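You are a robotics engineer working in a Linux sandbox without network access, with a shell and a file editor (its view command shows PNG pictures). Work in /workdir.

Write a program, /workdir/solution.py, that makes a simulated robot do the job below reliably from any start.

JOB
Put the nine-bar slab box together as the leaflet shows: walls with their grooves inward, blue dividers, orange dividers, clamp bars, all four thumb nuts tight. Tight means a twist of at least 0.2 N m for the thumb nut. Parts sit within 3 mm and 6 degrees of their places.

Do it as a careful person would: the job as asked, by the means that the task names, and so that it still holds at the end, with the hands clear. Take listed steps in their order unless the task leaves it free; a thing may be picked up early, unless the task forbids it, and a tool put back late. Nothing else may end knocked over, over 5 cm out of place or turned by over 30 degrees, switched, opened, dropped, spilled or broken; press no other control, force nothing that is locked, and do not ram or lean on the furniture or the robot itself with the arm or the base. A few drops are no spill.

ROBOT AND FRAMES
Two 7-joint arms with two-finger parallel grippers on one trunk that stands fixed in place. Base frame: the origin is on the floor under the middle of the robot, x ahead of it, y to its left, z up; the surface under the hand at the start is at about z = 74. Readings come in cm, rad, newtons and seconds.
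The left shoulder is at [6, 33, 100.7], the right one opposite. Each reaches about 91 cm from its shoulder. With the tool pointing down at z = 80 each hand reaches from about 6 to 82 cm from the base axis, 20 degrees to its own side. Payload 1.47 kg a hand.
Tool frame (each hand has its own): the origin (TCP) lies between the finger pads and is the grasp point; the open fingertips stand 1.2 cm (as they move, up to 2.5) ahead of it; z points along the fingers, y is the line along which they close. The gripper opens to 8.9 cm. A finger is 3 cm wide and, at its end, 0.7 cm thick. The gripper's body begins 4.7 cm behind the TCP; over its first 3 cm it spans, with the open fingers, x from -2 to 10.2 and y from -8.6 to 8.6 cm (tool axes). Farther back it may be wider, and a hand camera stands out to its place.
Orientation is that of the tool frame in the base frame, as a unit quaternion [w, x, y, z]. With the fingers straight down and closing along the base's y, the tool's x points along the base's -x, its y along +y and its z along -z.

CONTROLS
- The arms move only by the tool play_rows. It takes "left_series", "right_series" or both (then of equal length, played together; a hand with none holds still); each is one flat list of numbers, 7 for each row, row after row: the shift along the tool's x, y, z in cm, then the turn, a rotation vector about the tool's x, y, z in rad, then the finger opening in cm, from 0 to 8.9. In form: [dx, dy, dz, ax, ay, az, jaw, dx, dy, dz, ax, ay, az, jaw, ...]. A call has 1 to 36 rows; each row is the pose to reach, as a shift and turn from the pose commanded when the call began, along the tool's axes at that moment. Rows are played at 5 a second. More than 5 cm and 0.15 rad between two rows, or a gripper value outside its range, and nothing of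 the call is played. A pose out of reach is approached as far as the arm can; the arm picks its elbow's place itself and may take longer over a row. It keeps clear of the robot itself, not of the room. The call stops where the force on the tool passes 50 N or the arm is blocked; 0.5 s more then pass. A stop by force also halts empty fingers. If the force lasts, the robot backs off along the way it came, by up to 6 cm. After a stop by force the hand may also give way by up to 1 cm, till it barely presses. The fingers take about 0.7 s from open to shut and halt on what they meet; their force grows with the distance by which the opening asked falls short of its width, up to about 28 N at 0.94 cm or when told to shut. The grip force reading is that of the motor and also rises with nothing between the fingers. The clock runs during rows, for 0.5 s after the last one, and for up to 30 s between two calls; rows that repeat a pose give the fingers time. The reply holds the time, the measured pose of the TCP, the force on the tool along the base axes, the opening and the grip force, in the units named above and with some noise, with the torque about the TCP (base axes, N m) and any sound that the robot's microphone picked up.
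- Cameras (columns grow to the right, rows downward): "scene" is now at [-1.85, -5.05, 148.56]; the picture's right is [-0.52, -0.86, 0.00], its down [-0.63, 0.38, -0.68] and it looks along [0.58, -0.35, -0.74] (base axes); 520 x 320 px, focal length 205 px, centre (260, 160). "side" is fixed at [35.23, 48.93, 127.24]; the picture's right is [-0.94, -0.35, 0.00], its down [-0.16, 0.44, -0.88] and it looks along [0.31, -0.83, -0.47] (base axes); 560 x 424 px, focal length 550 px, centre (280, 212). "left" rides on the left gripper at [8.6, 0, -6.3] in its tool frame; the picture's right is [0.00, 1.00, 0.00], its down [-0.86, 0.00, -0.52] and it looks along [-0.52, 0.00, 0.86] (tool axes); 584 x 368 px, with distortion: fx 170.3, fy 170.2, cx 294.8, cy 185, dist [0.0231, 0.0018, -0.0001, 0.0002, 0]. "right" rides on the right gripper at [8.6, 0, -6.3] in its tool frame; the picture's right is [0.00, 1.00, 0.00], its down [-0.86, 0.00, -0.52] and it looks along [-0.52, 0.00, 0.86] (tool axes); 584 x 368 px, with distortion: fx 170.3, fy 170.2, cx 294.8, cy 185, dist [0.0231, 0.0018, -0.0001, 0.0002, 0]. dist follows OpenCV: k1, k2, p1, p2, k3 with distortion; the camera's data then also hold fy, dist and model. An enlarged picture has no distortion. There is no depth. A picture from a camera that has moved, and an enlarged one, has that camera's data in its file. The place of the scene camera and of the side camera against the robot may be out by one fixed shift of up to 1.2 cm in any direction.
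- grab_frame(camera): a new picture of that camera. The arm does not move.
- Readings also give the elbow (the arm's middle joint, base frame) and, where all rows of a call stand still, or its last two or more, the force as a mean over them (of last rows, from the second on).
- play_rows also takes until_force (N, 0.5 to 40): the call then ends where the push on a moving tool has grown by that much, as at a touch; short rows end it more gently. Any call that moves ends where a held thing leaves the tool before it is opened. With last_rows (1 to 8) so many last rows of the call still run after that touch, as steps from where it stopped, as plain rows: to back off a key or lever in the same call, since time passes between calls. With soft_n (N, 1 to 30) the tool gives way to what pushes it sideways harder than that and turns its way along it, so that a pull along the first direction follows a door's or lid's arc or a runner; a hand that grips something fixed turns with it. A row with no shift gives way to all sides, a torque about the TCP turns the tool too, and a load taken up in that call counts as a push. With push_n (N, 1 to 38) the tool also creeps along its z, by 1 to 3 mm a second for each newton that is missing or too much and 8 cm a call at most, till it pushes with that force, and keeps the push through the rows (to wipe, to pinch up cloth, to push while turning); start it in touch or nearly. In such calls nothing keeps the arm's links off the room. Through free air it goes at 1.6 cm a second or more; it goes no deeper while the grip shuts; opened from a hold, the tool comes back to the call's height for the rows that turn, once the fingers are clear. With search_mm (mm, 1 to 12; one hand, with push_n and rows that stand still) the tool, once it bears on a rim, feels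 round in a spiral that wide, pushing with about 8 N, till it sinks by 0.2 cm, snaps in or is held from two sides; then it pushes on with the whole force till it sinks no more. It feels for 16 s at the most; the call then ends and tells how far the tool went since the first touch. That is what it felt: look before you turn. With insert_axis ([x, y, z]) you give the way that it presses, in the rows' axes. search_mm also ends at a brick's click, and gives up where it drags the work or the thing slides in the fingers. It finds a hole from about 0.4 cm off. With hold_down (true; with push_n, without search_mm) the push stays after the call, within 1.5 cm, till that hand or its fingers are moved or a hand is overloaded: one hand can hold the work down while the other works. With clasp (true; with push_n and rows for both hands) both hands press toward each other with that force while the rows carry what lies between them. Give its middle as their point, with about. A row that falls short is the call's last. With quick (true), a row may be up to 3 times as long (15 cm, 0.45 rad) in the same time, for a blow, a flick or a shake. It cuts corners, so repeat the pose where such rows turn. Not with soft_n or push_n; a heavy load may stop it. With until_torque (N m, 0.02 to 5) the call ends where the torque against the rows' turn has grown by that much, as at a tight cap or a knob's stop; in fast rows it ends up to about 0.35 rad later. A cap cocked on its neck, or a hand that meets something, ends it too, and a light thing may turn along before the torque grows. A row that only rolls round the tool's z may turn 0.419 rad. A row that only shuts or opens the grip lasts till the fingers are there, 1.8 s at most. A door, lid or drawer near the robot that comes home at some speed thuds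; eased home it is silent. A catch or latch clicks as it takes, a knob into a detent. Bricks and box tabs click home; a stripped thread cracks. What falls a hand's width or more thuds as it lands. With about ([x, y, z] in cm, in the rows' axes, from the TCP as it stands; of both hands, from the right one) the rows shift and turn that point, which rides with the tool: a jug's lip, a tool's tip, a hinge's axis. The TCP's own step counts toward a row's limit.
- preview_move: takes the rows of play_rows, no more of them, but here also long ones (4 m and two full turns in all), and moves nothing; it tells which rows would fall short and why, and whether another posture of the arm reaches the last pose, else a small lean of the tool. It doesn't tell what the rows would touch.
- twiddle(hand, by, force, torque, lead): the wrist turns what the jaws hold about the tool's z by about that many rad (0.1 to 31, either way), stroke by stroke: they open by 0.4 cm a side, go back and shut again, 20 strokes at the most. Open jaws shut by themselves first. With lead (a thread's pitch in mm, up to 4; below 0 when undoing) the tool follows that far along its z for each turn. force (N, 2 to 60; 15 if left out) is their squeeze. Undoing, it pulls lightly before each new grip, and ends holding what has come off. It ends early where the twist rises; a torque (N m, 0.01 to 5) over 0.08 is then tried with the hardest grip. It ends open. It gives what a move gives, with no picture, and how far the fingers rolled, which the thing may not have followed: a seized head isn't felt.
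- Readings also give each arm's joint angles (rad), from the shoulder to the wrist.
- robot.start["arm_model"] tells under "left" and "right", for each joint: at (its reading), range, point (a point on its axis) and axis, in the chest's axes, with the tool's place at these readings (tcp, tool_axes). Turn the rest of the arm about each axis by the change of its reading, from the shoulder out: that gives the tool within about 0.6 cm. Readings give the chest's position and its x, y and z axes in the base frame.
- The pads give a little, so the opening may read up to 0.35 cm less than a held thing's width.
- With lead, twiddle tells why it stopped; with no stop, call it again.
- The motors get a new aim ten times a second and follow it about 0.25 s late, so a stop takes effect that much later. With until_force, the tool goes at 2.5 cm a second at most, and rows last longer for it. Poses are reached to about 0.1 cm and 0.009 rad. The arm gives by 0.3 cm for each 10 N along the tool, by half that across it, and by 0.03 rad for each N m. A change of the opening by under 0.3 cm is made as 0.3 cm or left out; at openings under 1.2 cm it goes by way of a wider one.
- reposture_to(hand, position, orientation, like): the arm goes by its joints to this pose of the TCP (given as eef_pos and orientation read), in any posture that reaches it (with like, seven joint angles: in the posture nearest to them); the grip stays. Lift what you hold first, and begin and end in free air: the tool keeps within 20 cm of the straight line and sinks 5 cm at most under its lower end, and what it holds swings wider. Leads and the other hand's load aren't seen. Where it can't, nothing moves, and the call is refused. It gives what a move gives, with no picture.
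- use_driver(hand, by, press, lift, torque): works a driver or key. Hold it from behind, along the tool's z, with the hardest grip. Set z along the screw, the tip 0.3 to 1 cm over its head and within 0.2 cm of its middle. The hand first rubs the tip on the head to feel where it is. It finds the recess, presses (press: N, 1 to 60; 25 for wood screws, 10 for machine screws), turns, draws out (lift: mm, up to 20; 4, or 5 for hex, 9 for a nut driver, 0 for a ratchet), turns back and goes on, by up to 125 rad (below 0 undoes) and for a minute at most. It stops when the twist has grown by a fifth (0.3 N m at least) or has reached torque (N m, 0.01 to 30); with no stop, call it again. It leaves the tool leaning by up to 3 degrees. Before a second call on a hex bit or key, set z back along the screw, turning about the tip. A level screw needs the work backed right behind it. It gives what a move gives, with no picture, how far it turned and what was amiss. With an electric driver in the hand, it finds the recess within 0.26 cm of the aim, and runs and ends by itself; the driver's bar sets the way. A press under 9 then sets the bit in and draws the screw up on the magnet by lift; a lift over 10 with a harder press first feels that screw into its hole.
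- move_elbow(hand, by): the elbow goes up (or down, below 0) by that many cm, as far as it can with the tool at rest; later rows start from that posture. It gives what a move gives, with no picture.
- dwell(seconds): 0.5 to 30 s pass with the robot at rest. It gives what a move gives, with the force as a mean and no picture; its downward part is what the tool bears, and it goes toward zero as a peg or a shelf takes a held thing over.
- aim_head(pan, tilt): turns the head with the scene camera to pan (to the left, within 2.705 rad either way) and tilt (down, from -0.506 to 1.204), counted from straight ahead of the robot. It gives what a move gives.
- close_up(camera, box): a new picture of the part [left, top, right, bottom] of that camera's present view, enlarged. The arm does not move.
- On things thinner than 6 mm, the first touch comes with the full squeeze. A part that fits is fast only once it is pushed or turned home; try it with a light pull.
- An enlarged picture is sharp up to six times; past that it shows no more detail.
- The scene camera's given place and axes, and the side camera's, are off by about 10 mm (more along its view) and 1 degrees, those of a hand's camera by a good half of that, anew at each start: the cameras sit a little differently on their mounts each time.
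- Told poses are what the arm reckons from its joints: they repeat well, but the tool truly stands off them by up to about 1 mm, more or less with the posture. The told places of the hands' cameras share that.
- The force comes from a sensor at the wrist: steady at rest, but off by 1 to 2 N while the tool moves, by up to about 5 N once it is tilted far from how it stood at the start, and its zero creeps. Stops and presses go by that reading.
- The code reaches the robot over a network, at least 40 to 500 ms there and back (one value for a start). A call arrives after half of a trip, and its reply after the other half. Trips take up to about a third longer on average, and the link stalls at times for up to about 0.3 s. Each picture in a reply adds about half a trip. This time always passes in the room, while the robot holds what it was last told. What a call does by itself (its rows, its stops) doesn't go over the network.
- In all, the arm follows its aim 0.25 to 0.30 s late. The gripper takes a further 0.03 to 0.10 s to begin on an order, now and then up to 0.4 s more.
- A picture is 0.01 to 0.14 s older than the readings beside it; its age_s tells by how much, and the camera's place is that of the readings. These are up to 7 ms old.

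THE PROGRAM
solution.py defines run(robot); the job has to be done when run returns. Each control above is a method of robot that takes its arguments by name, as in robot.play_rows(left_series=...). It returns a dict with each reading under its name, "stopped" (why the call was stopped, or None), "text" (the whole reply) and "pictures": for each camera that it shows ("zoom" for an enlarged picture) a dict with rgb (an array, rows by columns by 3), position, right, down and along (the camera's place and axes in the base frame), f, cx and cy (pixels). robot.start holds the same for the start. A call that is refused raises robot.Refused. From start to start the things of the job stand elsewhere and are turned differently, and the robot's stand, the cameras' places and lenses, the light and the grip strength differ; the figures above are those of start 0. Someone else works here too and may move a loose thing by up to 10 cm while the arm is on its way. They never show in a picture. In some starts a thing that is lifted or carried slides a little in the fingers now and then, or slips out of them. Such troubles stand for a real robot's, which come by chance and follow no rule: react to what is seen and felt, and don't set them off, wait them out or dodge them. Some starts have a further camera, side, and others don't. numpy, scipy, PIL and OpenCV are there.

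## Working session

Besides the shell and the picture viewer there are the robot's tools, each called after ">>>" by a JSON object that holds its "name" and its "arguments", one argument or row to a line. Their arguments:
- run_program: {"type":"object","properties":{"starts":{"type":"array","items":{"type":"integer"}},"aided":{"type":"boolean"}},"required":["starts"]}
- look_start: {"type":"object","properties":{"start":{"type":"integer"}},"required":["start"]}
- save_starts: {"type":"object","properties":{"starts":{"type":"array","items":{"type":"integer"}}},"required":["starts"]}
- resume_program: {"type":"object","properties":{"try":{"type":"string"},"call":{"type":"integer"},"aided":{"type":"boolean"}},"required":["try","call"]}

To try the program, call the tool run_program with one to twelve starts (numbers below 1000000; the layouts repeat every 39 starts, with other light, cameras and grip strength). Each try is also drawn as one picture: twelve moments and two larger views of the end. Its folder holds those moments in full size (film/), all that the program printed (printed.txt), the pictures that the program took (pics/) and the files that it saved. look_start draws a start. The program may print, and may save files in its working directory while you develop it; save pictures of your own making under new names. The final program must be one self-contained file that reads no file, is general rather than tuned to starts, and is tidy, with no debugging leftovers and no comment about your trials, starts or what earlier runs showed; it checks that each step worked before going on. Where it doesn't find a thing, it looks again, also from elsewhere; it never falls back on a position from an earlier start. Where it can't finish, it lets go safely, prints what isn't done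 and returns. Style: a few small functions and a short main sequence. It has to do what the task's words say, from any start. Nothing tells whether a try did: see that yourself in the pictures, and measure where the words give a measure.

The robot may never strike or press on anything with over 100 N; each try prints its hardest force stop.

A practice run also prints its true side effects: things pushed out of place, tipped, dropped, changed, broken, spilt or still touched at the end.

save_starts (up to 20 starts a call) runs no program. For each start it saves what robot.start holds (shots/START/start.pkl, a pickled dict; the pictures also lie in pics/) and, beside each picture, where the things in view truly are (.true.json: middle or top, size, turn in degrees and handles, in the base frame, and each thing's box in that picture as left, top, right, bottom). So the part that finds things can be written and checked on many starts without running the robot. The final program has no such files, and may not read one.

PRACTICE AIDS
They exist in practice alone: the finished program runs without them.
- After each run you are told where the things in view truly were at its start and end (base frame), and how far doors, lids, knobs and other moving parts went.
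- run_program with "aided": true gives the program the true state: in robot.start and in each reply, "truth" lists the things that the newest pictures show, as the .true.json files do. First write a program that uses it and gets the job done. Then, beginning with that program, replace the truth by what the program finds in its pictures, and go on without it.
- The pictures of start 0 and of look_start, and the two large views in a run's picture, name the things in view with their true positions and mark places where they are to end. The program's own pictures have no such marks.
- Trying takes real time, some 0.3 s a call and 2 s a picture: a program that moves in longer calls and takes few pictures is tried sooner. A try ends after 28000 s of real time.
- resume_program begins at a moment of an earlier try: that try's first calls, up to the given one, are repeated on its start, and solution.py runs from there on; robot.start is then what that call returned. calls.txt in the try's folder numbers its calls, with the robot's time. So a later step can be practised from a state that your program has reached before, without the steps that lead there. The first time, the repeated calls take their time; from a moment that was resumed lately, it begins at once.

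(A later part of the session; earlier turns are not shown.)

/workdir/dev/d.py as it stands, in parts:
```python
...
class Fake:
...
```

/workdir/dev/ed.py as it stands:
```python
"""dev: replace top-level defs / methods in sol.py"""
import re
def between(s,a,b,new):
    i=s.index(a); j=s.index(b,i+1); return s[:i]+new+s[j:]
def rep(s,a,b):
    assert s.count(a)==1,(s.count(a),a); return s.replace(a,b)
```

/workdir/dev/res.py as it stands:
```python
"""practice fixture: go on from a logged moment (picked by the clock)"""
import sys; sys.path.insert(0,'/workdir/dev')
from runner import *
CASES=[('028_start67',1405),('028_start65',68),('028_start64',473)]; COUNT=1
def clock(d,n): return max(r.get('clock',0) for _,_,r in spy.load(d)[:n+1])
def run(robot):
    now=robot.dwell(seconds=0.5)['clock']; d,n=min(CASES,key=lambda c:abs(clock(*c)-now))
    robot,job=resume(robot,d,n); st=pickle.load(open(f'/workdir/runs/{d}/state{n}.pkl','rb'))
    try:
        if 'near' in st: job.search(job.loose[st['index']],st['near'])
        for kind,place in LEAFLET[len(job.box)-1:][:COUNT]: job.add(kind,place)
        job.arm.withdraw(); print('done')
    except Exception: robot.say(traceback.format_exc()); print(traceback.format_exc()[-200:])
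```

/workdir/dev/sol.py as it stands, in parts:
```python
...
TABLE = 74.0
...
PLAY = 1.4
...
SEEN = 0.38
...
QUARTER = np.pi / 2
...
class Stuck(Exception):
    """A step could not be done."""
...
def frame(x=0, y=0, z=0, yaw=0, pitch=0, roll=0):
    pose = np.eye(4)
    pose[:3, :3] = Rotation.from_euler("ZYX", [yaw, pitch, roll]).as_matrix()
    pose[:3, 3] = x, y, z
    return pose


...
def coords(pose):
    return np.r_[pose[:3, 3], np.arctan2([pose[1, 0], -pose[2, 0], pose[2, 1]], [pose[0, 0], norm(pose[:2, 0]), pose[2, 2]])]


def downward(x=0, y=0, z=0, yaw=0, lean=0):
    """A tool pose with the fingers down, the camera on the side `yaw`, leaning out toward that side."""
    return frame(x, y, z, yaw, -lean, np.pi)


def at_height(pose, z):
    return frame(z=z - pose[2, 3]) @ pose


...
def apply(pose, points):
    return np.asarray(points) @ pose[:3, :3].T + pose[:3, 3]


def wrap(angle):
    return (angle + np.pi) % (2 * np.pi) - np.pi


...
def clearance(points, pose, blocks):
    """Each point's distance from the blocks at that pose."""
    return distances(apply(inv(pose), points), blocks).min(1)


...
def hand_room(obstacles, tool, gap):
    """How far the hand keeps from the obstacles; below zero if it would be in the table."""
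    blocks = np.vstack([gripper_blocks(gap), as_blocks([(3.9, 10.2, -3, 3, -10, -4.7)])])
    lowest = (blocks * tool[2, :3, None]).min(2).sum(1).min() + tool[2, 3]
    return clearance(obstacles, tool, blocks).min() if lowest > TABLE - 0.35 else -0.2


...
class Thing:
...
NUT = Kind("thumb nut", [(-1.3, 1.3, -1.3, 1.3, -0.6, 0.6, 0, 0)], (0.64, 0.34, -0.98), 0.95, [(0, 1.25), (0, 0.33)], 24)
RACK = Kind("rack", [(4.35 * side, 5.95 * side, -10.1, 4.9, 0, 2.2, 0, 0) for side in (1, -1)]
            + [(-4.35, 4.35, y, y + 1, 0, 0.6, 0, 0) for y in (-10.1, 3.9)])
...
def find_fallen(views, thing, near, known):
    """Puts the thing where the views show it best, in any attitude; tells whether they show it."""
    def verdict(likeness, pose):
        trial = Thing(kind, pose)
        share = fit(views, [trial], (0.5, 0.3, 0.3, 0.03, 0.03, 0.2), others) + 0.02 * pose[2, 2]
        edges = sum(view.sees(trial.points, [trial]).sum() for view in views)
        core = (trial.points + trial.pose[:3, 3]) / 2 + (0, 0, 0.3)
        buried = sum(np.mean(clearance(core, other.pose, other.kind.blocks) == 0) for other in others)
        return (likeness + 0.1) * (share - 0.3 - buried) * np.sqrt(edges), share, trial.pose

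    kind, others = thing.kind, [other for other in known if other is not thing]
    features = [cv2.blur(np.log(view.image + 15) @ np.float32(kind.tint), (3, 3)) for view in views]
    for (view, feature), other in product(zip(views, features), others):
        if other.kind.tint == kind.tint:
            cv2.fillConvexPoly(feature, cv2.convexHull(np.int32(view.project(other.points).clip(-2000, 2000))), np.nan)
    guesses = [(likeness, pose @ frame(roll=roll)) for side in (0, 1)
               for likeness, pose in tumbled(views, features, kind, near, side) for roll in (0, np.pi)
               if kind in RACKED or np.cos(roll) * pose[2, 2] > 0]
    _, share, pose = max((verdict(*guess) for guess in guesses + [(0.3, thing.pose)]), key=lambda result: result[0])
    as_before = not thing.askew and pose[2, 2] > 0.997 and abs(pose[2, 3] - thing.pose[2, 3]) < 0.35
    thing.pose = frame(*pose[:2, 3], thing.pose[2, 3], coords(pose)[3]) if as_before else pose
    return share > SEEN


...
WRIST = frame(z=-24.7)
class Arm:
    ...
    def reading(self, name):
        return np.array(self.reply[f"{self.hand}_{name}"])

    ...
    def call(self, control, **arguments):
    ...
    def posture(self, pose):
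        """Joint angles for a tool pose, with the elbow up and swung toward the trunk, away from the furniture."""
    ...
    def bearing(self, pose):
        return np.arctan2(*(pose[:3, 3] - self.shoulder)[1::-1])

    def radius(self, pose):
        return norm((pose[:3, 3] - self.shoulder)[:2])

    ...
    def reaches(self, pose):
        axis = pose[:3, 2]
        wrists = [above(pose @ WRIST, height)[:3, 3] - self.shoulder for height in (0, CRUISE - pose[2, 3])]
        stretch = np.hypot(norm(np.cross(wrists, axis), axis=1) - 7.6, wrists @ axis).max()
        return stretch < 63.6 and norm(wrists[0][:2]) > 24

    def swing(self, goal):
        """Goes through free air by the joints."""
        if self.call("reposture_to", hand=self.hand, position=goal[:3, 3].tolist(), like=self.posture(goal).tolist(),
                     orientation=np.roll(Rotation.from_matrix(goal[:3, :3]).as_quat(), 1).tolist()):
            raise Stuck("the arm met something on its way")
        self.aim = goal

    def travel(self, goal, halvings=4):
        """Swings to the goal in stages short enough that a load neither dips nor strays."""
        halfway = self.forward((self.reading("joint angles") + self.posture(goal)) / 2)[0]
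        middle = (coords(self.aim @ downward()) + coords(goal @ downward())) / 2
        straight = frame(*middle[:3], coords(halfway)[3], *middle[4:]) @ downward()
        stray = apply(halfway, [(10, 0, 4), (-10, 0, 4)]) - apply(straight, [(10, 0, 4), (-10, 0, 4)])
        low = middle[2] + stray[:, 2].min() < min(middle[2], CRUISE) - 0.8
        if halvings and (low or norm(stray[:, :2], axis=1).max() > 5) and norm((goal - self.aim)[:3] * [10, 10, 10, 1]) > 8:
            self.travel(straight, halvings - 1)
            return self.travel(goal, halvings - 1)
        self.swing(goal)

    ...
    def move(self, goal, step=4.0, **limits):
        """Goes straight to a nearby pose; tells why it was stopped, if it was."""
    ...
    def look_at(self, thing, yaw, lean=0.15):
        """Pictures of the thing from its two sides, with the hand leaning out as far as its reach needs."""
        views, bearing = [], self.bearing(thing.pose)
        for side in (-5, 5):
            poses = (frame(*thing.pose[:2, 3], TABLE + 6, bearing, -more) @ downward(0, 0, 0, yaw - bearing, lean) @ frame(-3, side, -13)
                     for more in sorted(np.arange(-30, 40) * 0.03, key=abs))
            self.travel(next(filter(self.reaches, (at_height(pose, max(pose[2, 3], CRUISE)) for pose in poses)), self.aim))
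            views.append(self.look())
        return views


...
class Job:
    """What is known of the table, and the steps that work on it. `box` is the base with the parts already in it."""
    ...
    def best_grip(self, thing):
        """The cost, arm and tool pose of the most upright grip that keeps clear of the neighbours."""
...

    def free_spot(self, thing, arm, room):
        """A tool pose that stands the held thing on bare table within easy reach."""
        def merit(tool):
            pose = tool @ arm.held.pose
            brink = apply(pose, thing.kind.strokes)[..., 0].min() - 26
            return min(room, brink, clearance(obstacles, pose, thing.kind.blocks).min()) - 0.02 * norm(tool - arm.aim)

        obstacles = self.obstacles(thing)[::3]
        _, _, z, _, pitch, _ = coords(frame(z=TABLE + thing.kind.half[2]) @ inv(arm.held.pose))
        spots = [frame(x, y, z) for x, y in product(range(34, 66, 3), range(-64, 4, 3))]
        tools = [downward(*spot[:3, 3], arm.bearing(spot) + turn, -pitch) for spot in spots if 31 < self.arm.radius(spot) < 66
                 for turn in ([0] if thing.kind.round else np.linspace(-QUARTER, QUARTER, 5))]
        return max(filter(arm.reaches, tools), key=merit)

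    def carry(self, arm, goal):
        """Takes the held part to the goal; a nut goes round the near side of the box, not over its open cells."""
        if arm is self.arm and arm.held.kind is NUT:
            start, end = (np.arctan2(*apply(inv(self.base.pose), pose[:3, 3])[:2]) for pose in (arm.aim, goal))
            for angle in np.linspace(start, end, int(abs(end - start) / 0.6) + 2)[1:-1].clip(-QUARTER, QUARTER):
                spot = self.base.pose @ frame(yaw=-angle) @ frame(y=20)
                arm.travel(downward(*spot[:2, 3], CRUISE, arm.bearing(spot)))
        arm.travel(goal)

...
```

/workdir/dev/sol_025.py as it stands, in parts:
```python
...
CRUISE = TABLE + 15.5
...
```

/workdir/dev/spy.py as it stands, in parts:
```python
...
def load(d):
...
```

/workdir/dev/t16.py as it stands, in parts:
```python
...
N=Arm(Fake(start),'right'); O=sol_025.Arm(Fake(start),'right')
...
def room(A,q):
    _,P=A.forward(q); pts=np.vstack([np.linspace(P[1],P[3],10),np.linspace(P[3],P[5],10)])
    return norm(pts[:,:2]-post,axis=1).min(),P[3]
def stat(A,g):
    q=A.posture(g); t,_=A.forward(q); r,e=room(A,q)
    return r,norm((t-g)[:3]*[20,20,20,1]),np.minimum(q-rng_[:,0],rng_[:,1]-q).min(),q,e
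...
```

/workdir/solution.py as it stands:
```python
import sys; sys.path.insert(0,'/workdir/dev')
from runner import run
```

```bash
cd /workdir/dev; export OMP_NUM_THREADS=1 OPENBLAS_NUM_THREADS=1; grep -l REFUSED ../runs/0[23]*/log.txt | tr '\n' ' '; cat > t23.py <<'E'
from t16 import *
# posture quality over (lean, turn, radius) at cruise height and at the table
for lean in (0.3,0.5,0.7,0.9,1.1):
    for turn in (-90,-45,0,45,90):
        row=[]
        for r in (33,40,47,54,60,65):
            out=[]
            for b in (-0.5,0.55):
              for z in (CRUISE,77):
                g=downward(6+r*np.cos(b),-33+r*np.sin(b),z,b+np.radians(turn),lean)
                if N.reaches(at_height(g,77)):
                    ro,res,lim,q,e=stat(N,g); out.append((ro,-res,lim,q[1],q[5],N.radius(g@WRIST)))
            row.append('%4.0f %4.1f %4.1f %4.1f %4.1f w%2.0f'%tuple(np.min(out,0)) if out else ' '*28)
        print(lean,'%4d'%turn,' | '.join(row))
E
python3 t23.py 2>&1 | tail -40
```

```text
../runs/021_start49/log.txt ../runs/022_start48/log.txt ../runs/022_start52/log.txt ../runs/022_start53/log.txt ../runs/022_start55/log.txt ../runs/022_start56/log.txt ../runs/027_start58/log.txt ../runs/028_start64/log.txt ../runs/034_start64/log.txt ../runs/037_start70/log.txt 0.3  -90   18 -0.0  0.3  0.7  0.6 w34 |   18 -0.0  0.7  0.6  0.6 w41 |   18 -0.0  0.9  0.4  0.6 w48 |   18 -0.0  1.2  0.4  0.7 w54 |   18 -0.0  1.3  0.6  0.8 w60 |   18 -0.0  1.2  0.8  1.0 w65
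0.3  -45   18 -0.0  0.1  0.7  0.4 w28 |   18 -0.0  0.5  0.7  0.5 w35 |   18 -0.0  0.8  0.5  0.4 w42 |   18 -0.0  1.0  0.4  0.4 w49 |   18 -0.0  1.3  0.5  0.5 w55 |   18 -0.0  1.3  0.6  0.6 w60
0.3    0   18 -0.0  0.2  0.7  0.6 w26 |   18 -0.0  0.5  0.7  0.6 w33 |   18 -0.0  0.8  0.6  0.5 w40 |   18 -0.0  1.0  0.4  0.4 w47 |   18 -0.0  1.2  0.4  0.4 w53 |   18 -0.0  1.3  0.5  0.5 w58
0.3   45   18 -0.0  0.4  0.7  0.9 w28 |   18 -0.0  0.6  0.7  0.9 w35 |   18 -0.0  0.9  0.5  0.8 w42 |   18 -0.0  1.1  0.4  0.6 w49 |   18 -0.0  1.3  0.5  0.7 w55 |   18 -0.0  1.3  0.6  0.7 w60
0.3   90   18 -0.0  0.4  0.7  1.1 w34 |   18 -0.0  0.5  0.6  1.0 w41 |   18 -0.0  0.7  0.4  0.9 w48 |   18 -0.0  0.9  0.4  0.9 w54 |   18 -0.0  1.0  0.6  1.0 w60 |   18 -0.0  1.0  0.8  1.1 w65
0.5  -90   18 -0.0  0.3  0.7  0.6 w35 |   18 -0.0  0.6  0.5  0.6 w42 |   18 -0.0  0.9  0.2  0.7 w48 |   18 -0.0  0.9  0.4  0.9 w55 |   18 -0.0  0.9  0.6  1.0 w61 |   18 -0.0  1.0  0.8  1.1 w66
0.5  -45   18 -0.0 -0.0  0.7  0.2 w26 |   18 -0.0  0.4  0.7  0.2 w33 |   18 -0.0  0.7  0.6  0.2 w39 |   18 -0.0  0.9  0.3  0.2 w46 |   18 -0.0  1.2  0.3  0.4 w52 |   18 -0.0  1.4  0.5  0.5 w57
0.5    0                              |   18 -0.0  0.4  0.7  0.5 w28 |   18 -0.0  0.7  0.7  0.5 w35 |   18 -0.0  0.9  0.5  0.4 w42 |   18 -0.0  1.0  0.3  0.1 w48 |   18 -0.0  1.2  0.4  0.0 w53
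0.5   45   18 -0.0  0.3  0.7  1.0 w26 |   18 -0.6  0.1 -0.2  0.5 w33 |   18 -0.0  0.8  0.6  0.9 w39 |   18 -0.0  1.0  0.3  0.6 w46 |   18 -0.0  1.2  0.3  0.5 w52 |   18 -0.0  1.4  0.5  0.5 w57
0.5   90   18 -0.0  0.3  0.7  1.3 w35 |   18 -0.0  0.4  0.5  1.2 w42 |   18 -0.0  0.6  0.2  0.9 w48 |   17 -0.0  0.9  0.4  0.9 w55 |   17 -0.0  0.9  0.6  1.0 w61 |   17 -0.0  1.0  0.8  1.1 w66
0.7  -90   18 -0.0  0.3  0.7  0.6 w37 |   18 -0.0  0.7  0.5  0.7 w43 |   18 -0.0  0.7  0.3  0.9 w50 |   18 -0.0  0.7  0.4  1.1 w56 |   18 -0.0  0.8  0.6  1.1 w62 |   18 -0.0  0.9  0.8  1.2 w67
0.7  -45   18 -0.0 -0.0  0.7 -0.2 w24 |   18 -0.0  0.3  0.7 -0.1 w31 |   18 -0.0  0.6  0.7 -0.1 w37 |   18 -0.0  0.9  0.4  0.2 w44 |   18 -0.0  1.0  0.3  0.4 w50 |   18 -0.0  1.1  0.5  0.5 w55
0.7    0                              |   18 -0.0  0.3  0.7  0.4 w24 |   18 -0.2  0.2 -0.7 -0.8 w31 |   18 -0.0  0.8  0.6 -0.7 w38 |   18 -0.0  0.9  0.5  0.2 w44 |   18 -0.0  1.2  0.5 -0.3 w49
0.7   45   18 -0.0  0.3  0.7  1.2 w24 |   18 -0.0  0.5  0.7  1.2 w31 |   18 -0.0  0.7  0.6  1.1 w37 |   18 -0.0  0.8  0.4  0.9 w44 |   18 -0.0  0.9  0.3  0.6 w50 |   17 -0.0  1.1  0.5  0.5 w55
0.7   90   18 -0.6 -0.1 -0.3  1.1 w37 |   18 -0.0  0.3  0.5  1.3 w43 |   18 -0.0  0.5  0.3  1.1 w50 |   17 -0.0  0.7  0.4  1.1 w56 |   17 -0.0  0.8  0.6  1.1 w62 |   17 -0.0  0.9  0.8  1.2 w67
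0.9  -90   18 -0.0  0.4  0.6  0.8 w38 |   18 -0.0  0.6  0.4  0.9 w44 |   18 -0.0  0.5  0.3  1.1 w51 |   18 -0.0  0.6  0.5  1.2 w57 |   18 -0.0  0.7  0.7  1.3 w63 |   18 -0.0  0.8  0.9  1.4 w68
0.9  -45                              |   18 -0.0  0.3  0.7 -0.3 w30 |   18 -0.0  0.6  0.7 -0.3 w36 |   18 -0.6  0.8  0.5 -0.1 w43 |   18 -0.0  0.6  0.4  0.5 w48 |   18 -0.0  0.8  0.5  0.7 w53
0.9    0                              |                              |   18 -0.0  0.2  0.7  0.5 w28 |   18 -0.6  0.1 -0.9 -1.0 w35 |   18 -0.0  0.8  0.7 -0.8 w41 |   18 -0.0  0.3  0.5  0.1 w46
0.9   45                              |   18 -0.0  0.4  0.7  1.4 w30 |   18 -0.5 -0.0 -0.5  1.1 w36 |   18 -0.0  0.6  0.5  1.1 w43 |   18 -0.0  0.7  0.4  0.9 w48 |   17 -0.0  0.8  0.5  0.7 w53
0.9   90   18 -0.4  0.1 -0.5  1.4 w38 |   18 -0.0  0.2  0.4  1.4 w44 |   17 -0.0  0.4  0.3  1.3 w51 |   16 -0.0  0.6  0.5  1.2 w57 |   16 -0.0  0.7  0.7  1.3 w63 |   16 -0.0  0.8  0.9  1.4 w68
1.1  -90   18 -0.0  0.5  0.6  0.9 w40 |   18 -0.0  0.5  0.4  1.1 w46 |   18 -0.0  0.4  0.4  1.3 w52 |   18 -0.0  0.5  0.6  1.4 w58 |   18 -0.0  0.7  0.8  1.5 w64 |   18 -0.0  0.8  1.0  1.6 w69
1.1  -45                              |   18 -0.0  0.0  0.7  0.3 w29 |   18 -0.0  0.1  0.7  0.3 w35 |   18 -1.7  0.7  0.6 -0.6 w41 |   18 -0.0  0.4  0.4  0.7 w47 |   18 -0.0  0.5  0.5  0.8 w52
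1.1    0                              |                              |   18 -0.0 -0.1  0.7  0.6 w25 |   18 -0.4  0.1 -1.0 -1.2 w32 |   18 -0.2 -0.0 -1.1 -1.1 w38 |   18 -0.0  0.0  0.7 -0.8 w43
1.1   45                              |   18 -0.6  0.0 -0.5  1.4 w29 |   18 -0.4 -0.1 -0.6  1.4 w35 |   18 -0.0  0.5  0.6  1.4 w41 |   18 -0.0  0.5  0.4  1.1 w47 |   17 -0.0  0.6  0.5  0.9 w52
1.1   90   18 -0.0 -0.0  0.6  1.8 w40 |   18 -0.0  0.2  0.4  1.6 w46 |   16 -0.0  0.4  0.4  1.4 w52 |   16 -0.0  0.5  0.6  1.4 w58 |   16 -0.0  0.7  0.8  1.5 w64 |   16 -0.0  0.8  1.0  1.6 w69
```

```bash
cd /workdir/dev; export OMP_NUM_THREADS=1 OPENBLAS_NUM_THREADS=1; python3 - <<'E'
from ed import *
s=open('sol.py').read()
s=between(s,'    as_before = not thing.askew','    return share > SEEN\n','''    as_before = not thing.askew and pose[2, 2] > 0.95 and abs(pose[2, 3] - thing.pose[2, 3]) < 0.38
    thing.pose = frame(*apply(pose, (0, 0, kind.half[2]))[:2], thing.pose[2, 3], coords(pose)[3]) if as_before else pose
''')
s=between(s,'    def swing(self, goal):','    def travel(','''    def swing(self, goal):
        """Goes through free air by the joints or, where they find no way, straight."""
        try:
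            stopped = self.call("reposture_to", hand=self.hand, position=goal[:3, 3].tolist(), like=self.posture(goal).tolist(),
                                orientation=np.roll(Rotation.from_matrix(goal[:3, :3]).as_quat(), 1).tolist())
        except self.robot.Refused:
            stopped = self.move(goal, 2) or self.aim is not goal
        if stopped:
            raise Stuck("the arm can't get where it has to")
        self.aim = goal

''')
s=rep(s,'@ frame(-3, side, -13)','@ frame(-1, side, -13)')
s=between(s,'    def free_spot(','    def carry(','''    def free_spot(self, thing, arm, room):
        """A tool pose that stands the held thing on bare table within easy reach."""
        def merit(tool):
            pose = tool @ arm.held.pose
            brink = apply(pose, thing.kind.strokes)[..., 0].min() - 26
            free = min(room, brink, clearance(obstacles, pose, thing.kind.blocks).min())
            return free + 3 * min(hand_room(obstacles, tool, arm.gap + PLAY), 1.5) - 0.02 * norm(tool - arm.aim)

        obstacles = self.obstacles(thing)[::3]
        _, _, z, _, pitch, _ = coords(frame(z=TABLE + thing.kind.half[2]) @ inv(arm.held.pose))
        spots = [frame(x, y, z) for x, y in product(range(34, 66, 3), range(-64, 4, 3))]
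        tools = [downward(*spot[:3, 3], arm.bearing(spot) + turn, -pitch) for spot in spots if 31 < self.arm.radius(spot) < 66
                 for turn in np.linspace(-QUARTER, QUARTER, 5)]
        return max((tool for tool in tools if arm.reaches(tool) and arm.radius(tool @ WRIST) > 31 - 19 * pitch), key=merit)

''')
open('sol.py','w').write(s)
E
cat > t24.py <<'E'
from t16 import *
import runner
st=pickle.load(open(sorted(glob.glob('/workdir/runs/037_start70/state*.pkl'),key=lambda f:int(f.split('state')[-1][:-4]))[-1],'rb'))
job=Job(Fake(start)); K=runner.KINDS
job.box=[Thing(K[k],p) for k,p in st['box']]; job.loose=[Thing(K[k],p) for k,p in st['loose']]; job.racks=[Thing(RACK,p) for k,p in st['racks']]; job.base=job.box[0]; job.clutter=st['clutter']
nut=job.loose[0]
for x,y in [(86.2,0.1),(84.7,-57),(74,-65),(73,2),(80,-70),(79,5),(88,-30),(90,3),(70,25),(88,-62)]:
    nut.pose=frame(x,y,74.6); c,A,g=job.best_grip(nut); A.aim=at_height(g,CRUISE); A.held=Thing(NUT,inv(g)@nut.pose)
    A.reply=dict(A.reply); A.reply[A.hand+'_joint angles']=A.posture(A.aim); out=[]
    def swing(g):
        q0=A.reading('joint angles'); r,res,lim,q1,e=stat(A,g)
        out.append((min(room(A,q)[0] for q in np.linspace(q0,q1,5)),-res,lim,q1[1],q1[5],-abs(q1-q0).max())); A.reply[A.hand+'_joint angles']=q1; A.aim=g
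    A.swing=swing; t=time.time(); sp=job.free_spot(nut,A,5); t=time.time()-t; job.carry(A,at_height(sp,CRUISE))
    print(x,y,A.hand,'%.1f %.1fs'%(c,t),coords(sp)[[0,1,4]],'turn %.0f'%np.degrees(wrap(coords(sp)[3]-A.bearing(sp))),np.min(out,0),len(out),np.array(stat(A,sp)[:3]))
E
python3 t24.py 2>&1 | tail -12
```

```text
74 -65 right 2.1 0.8s [ 58.   -64.    -0.25] turn 45 [17.97 -0.    1.42  0.52  0.94 -1.2 ] 1 [17.97  0.    1.34]
73 2 right 7.3 0.6s [55.    2.   -0.55] turn -90 [17.97 -0.    1.05  0.45  0.79 -1.  ] 6 [17.97  0.    0.91]
80 -70 right 3.6 0.6s [ 58.   -64.    -0.55] turn 45 [17.7  -0.    1.23  0.35  0.49 -0.94] 2 [17.72  0.    1.24]
79 5 right 3.6 0.6s [55.    2.   -0.55] turn 0 [17.97 -0.    1.04  0.37  0.25 -0.95] 4 [17.97  0.    1.18]
88 -30 right 3.6 0.6s [ 55.   -46.    -0.55] turn 45 [17.97 -0.    0.9   0.4   0.71 -0.87] 7 [17.97  0.    0.91]
Traceback (most recent call last):
  File "/workdir/dev/t24.py", line 8, in <module>
    nut.pose=frame(x,y,74.6); c,A,g=job.best_grip(nut); A.aim=at_height(g,CRUISE); A.held=Thing(NUT,inv(g)@nut.pose)
                                    ~~~~~~~~~~~~~^^^^^
  File "/workdir/dev/sol.py", line 728, in best_grip
    raise Stuck(f"the {thing.kind.name} is out of reach")
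sol.Stuck: the thumb nut is out of reach
```

```bash
cd /workdir/dev; export OMP_NUM_THREADS=1 OPENBLAS_NUM_THREADS=1; sed -i 's/(74,-65),(73,2),(80,-70),(79,5),(88,-30),(90,3),/(86,4),/' t24.py; python3 t24.py 2>&1 | tail -12; ls ../runs/037_start70/state*.pkl | sort -V | tail -3; sed -i "s/^CASES=.*/CASES=[('037_start70',771)]; COUNT=1/" res.py; cp res.py ../solution.py
```

```text
86.2 0.1 right 5.4 0.4s [55.  -1.  -0.9] turn -90 [17.97 -0.    0.85  0.36  0.59 -0.93] 7 [17.97  0.    0.69]
84.7 -57 right 3.6 0.6s [ 61.   -64.    -0.55] turn -90 [17.97 -0.    1.09  0.47  0.74 -0.96] 6 [17.97  0.    0.96]
86 4 left 4.4 0.4s [55.   2.  -0.7] turn -45 [77.53 -0.    1.08  0.26  0.33 -1.36] 2 [76.88  0.    0.9 ]
70 25 right 4.9 0.4s [55.   2.  -0.8] turn -90 [17.97 -0.    0.92  0.66  0.29 -1.19] 4 [17.97  0.    0.76]
88 -62 right 5.4 0.4s [ 55.  -61.   -0.9] turn 90 [16.02 -0.    0.82  0.31  0.58 -1.12] 6 [16.11  0.    0.65]
../runs/037_start70/state665.pkl
../runs/037_start70/state686.pkl
../runs/037_start70/state771.pkl
```

>>> {"name": "resume_program", "arguments": {
  "try": "037_start70",
  "call": 771,
  "aided": true
}}

```text
start 70: the program ran to its end; ended at 1547 s after 125 calls; force stops 0; side effects: none; picture: runs/038_start70/film.png
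truly, at the start (base frame, cm): slab box base middle [67.3, -26.0, 78.1], turned -89.0 degrees; long wall middle [68.9, -11.7, 77.1], turned 0.0 degrees; long wall middle [68.9, -45.1, 77.1], turned -180.0 degrees; short wall middle [68.9, -7.4, 77.1], turned 0.0 degrees; short wall middle [68.9, -49.4, 77.1], turned -180.0 degrees; blue divider middle [68.9, -3.4, 77.1], turned 0.0 degrees; blue divider middle [68.9, -53.4, 77.1], turned -180.0 degrees; orange divider middle [68.9, 0.1, 77.1], turned 0.0 degrees; orange divider middle [68.9, -56.9, 77.1], turned -180.0 degrees; clamp bar middle [43.5, -42.7, 74.5], turned -108.0 degrees; clamp bar middle [38.8, -23.7, 74.5], turned -180.0 degrees; thumb nut middle [86.2, 0.1, 74.6], turned 49.0 degrees; thumb nut middle [49.6, -8.2, 74.6], turned 9.0 degrees; thumb nut middle [72.5, -68.0, 74.6], turned -145.0 degrees; thumb nut middle [53.3, -49.4, 74.6], turned -13.0 degrees; green soap strip middle [54.9, 40.3, 74.7], turned -1.0 degrees
truly, at the end (base frame, cm): slab box base middle [63.7, -26.1, 78.1], turned -89.0 degrees; long wall middle [71.6, -26.0, 77.7], turned -89.0 degrees; long wall middle [55.9, -26.3, 77.7], turned 91.0 degrees; short wall middle [63.6, -16.2, 77.7], turned 1.0 degrees; short wall middle [64.0, -36.0, 77.7], turned -179.0 degrees; blue divider middle [66.2, -26.1, 77.7], turned 91.0 degrees; blue divider middle [61.4, -26.2, 77.7], turned -89.0 degrees; orange divider middle [63.9, -29.3, 77.7], turned 1.0 degrees; orange divider middle [63.8, -23.0, 77.7], turned -179.0 degrees; clamp bar middle [55.3, -26.3, 80.7], turned -89.0 degrees; clamp bar middle [72.3, -26.0, 80.7], turned -89.0 degrees; thumb nut middle [55.4, -36.9, 81.8], turned -65.0 degrees; thumb nut middle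 [72.0, -15.4, 81.8], turned -14.0 degrees; thumb nut middle [55.0, -15.7, 81.8], turned 7.0 degrees; green soap strip middle [54.9, 40.3, 74.7], turned -1.0 degrees; yellow soap strip middle [54.9, 35.9, 74.7], turned 0.0 degrees
done
```

```bash
cd /workdir/dev; ./es 038_start70 '#' | cut -c1-150; W=220 ./lg 037_start70 | grep -B8 -A10 '#grasp raised' | sed -E 's/moved \[[^]]*\]//; s/ T=\[[^]]*\]//; s/; the commanded.*//' | cut -c1-170; cp sol.py sol_039.py; cp sol.py ../solution.py
```

```text
2:#add thumb nut [-10.6 8.5 7.2 0 0 0]
11: #fit thumb nut  q=0.87 at [86.25 0.08 74.6 -179.05]  true [86.2, 0.1, 74.6] 49.0 0
45: #fit thumb nut  q=0.93 at [55.67 -1.95 74.6 108.52]  true [55.7, -1.9, 74.6] -23.0 0
72: #start_nut -> True
76:#tighten [-10.6 8.5 7.2 0 0 0]
 #fit thumb nut n=1 v=2 q=0.91 at [72.47 -68.01 74.6 -0.76]  true [72.5, -68.0, 74.6] -145.0 0 err [-0.03 -0.01 0]
#grasp thumb nut@[72.5 -68. 74.6 -0.8] [72.37 -67.96 76.7 -30.76 -14.32 180]
624 repos p=[72.37,-67.96,89.48] a=-30.7,14.0,-0.2 F=[0.3,0.5,-0.9] g=0.0
625 play_ p=[72.4,-67.96,89.44] a=-30.7,14.3,-0.1 F=[0.2,0.1,-0.6] g=4.0
626 play_ p=[72.43,-67.89,82.61] a=-30.7,14.3,-0.0 F=[0.1,0.2,-0.5] g=4.0
627 play_ p=[72.39,-67.97,76.7] a=-30.7,14.4,0.0 F=[-0.1,0.5,0.2] g=4.0
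 #lower -> 0.00 [72.37 -67.96 76.7 -30.76 -14.32 180]
628 play_ p=[72.38,-67.95,76.72] a=-30.7,14.3,-0.0 F=[-0.1,0.2,0.4] g=0.0
#grasp raised Lost [72.47 -68.01 74.6 -0.76 0 0]
#drag_clear thumb nut@[72.5 -68. 74.6 -0.8] [72.37 -67.96 76.7 -30.76 -14.32 180]
629 play_ p=[72.43,-67.91,76.81] a=-30.7,14.4,0.0 F=[0.7,0.8,1.1] g=1.37
630 play_ p=[72.34,-67.98,89.47] a=-30.7,14.4,0.0 F=[0.2,0.2,0.3] g=1.4
631 repos p=[72.08,-67.84,89.46] a=-30.7,14.3,-0.0 F=[0.0,0.2,-0.6] g=1.4
632 play_ p=[72.14,-67.76,89.46] a=-30.7,14.3,-0.0 F=[-0.2,0.2,0.0] g=0.0
633 play_ p=[72.1,-67.82,82.11] a=-30.7,14.3,-0.0 F=[-0.4,0.4,-0.8] g=0.0
634 play_ p=[72.18,-67.77,76.72] a=-30.7,14.3,-0.0 F=[-0.2,0.4,0.2] g=0.0 stopped in row 12 (right hand): the force on the tool changed by as much as was asked
 #lower -> 0.57 [72.13 -67.81 76.15 -30.76 -14.32 180]
635 play_ p=[73.76,-65.71,76.71] a=-30.7,14.5,-0.4 F=[-2.6,-2.7,6.0] g=0.0
636 play_ p=[43.87,39.63,105.96] a=-0.0,0.1,0.1 F=[-0.3,-0.7,0.0] g=8.88
```

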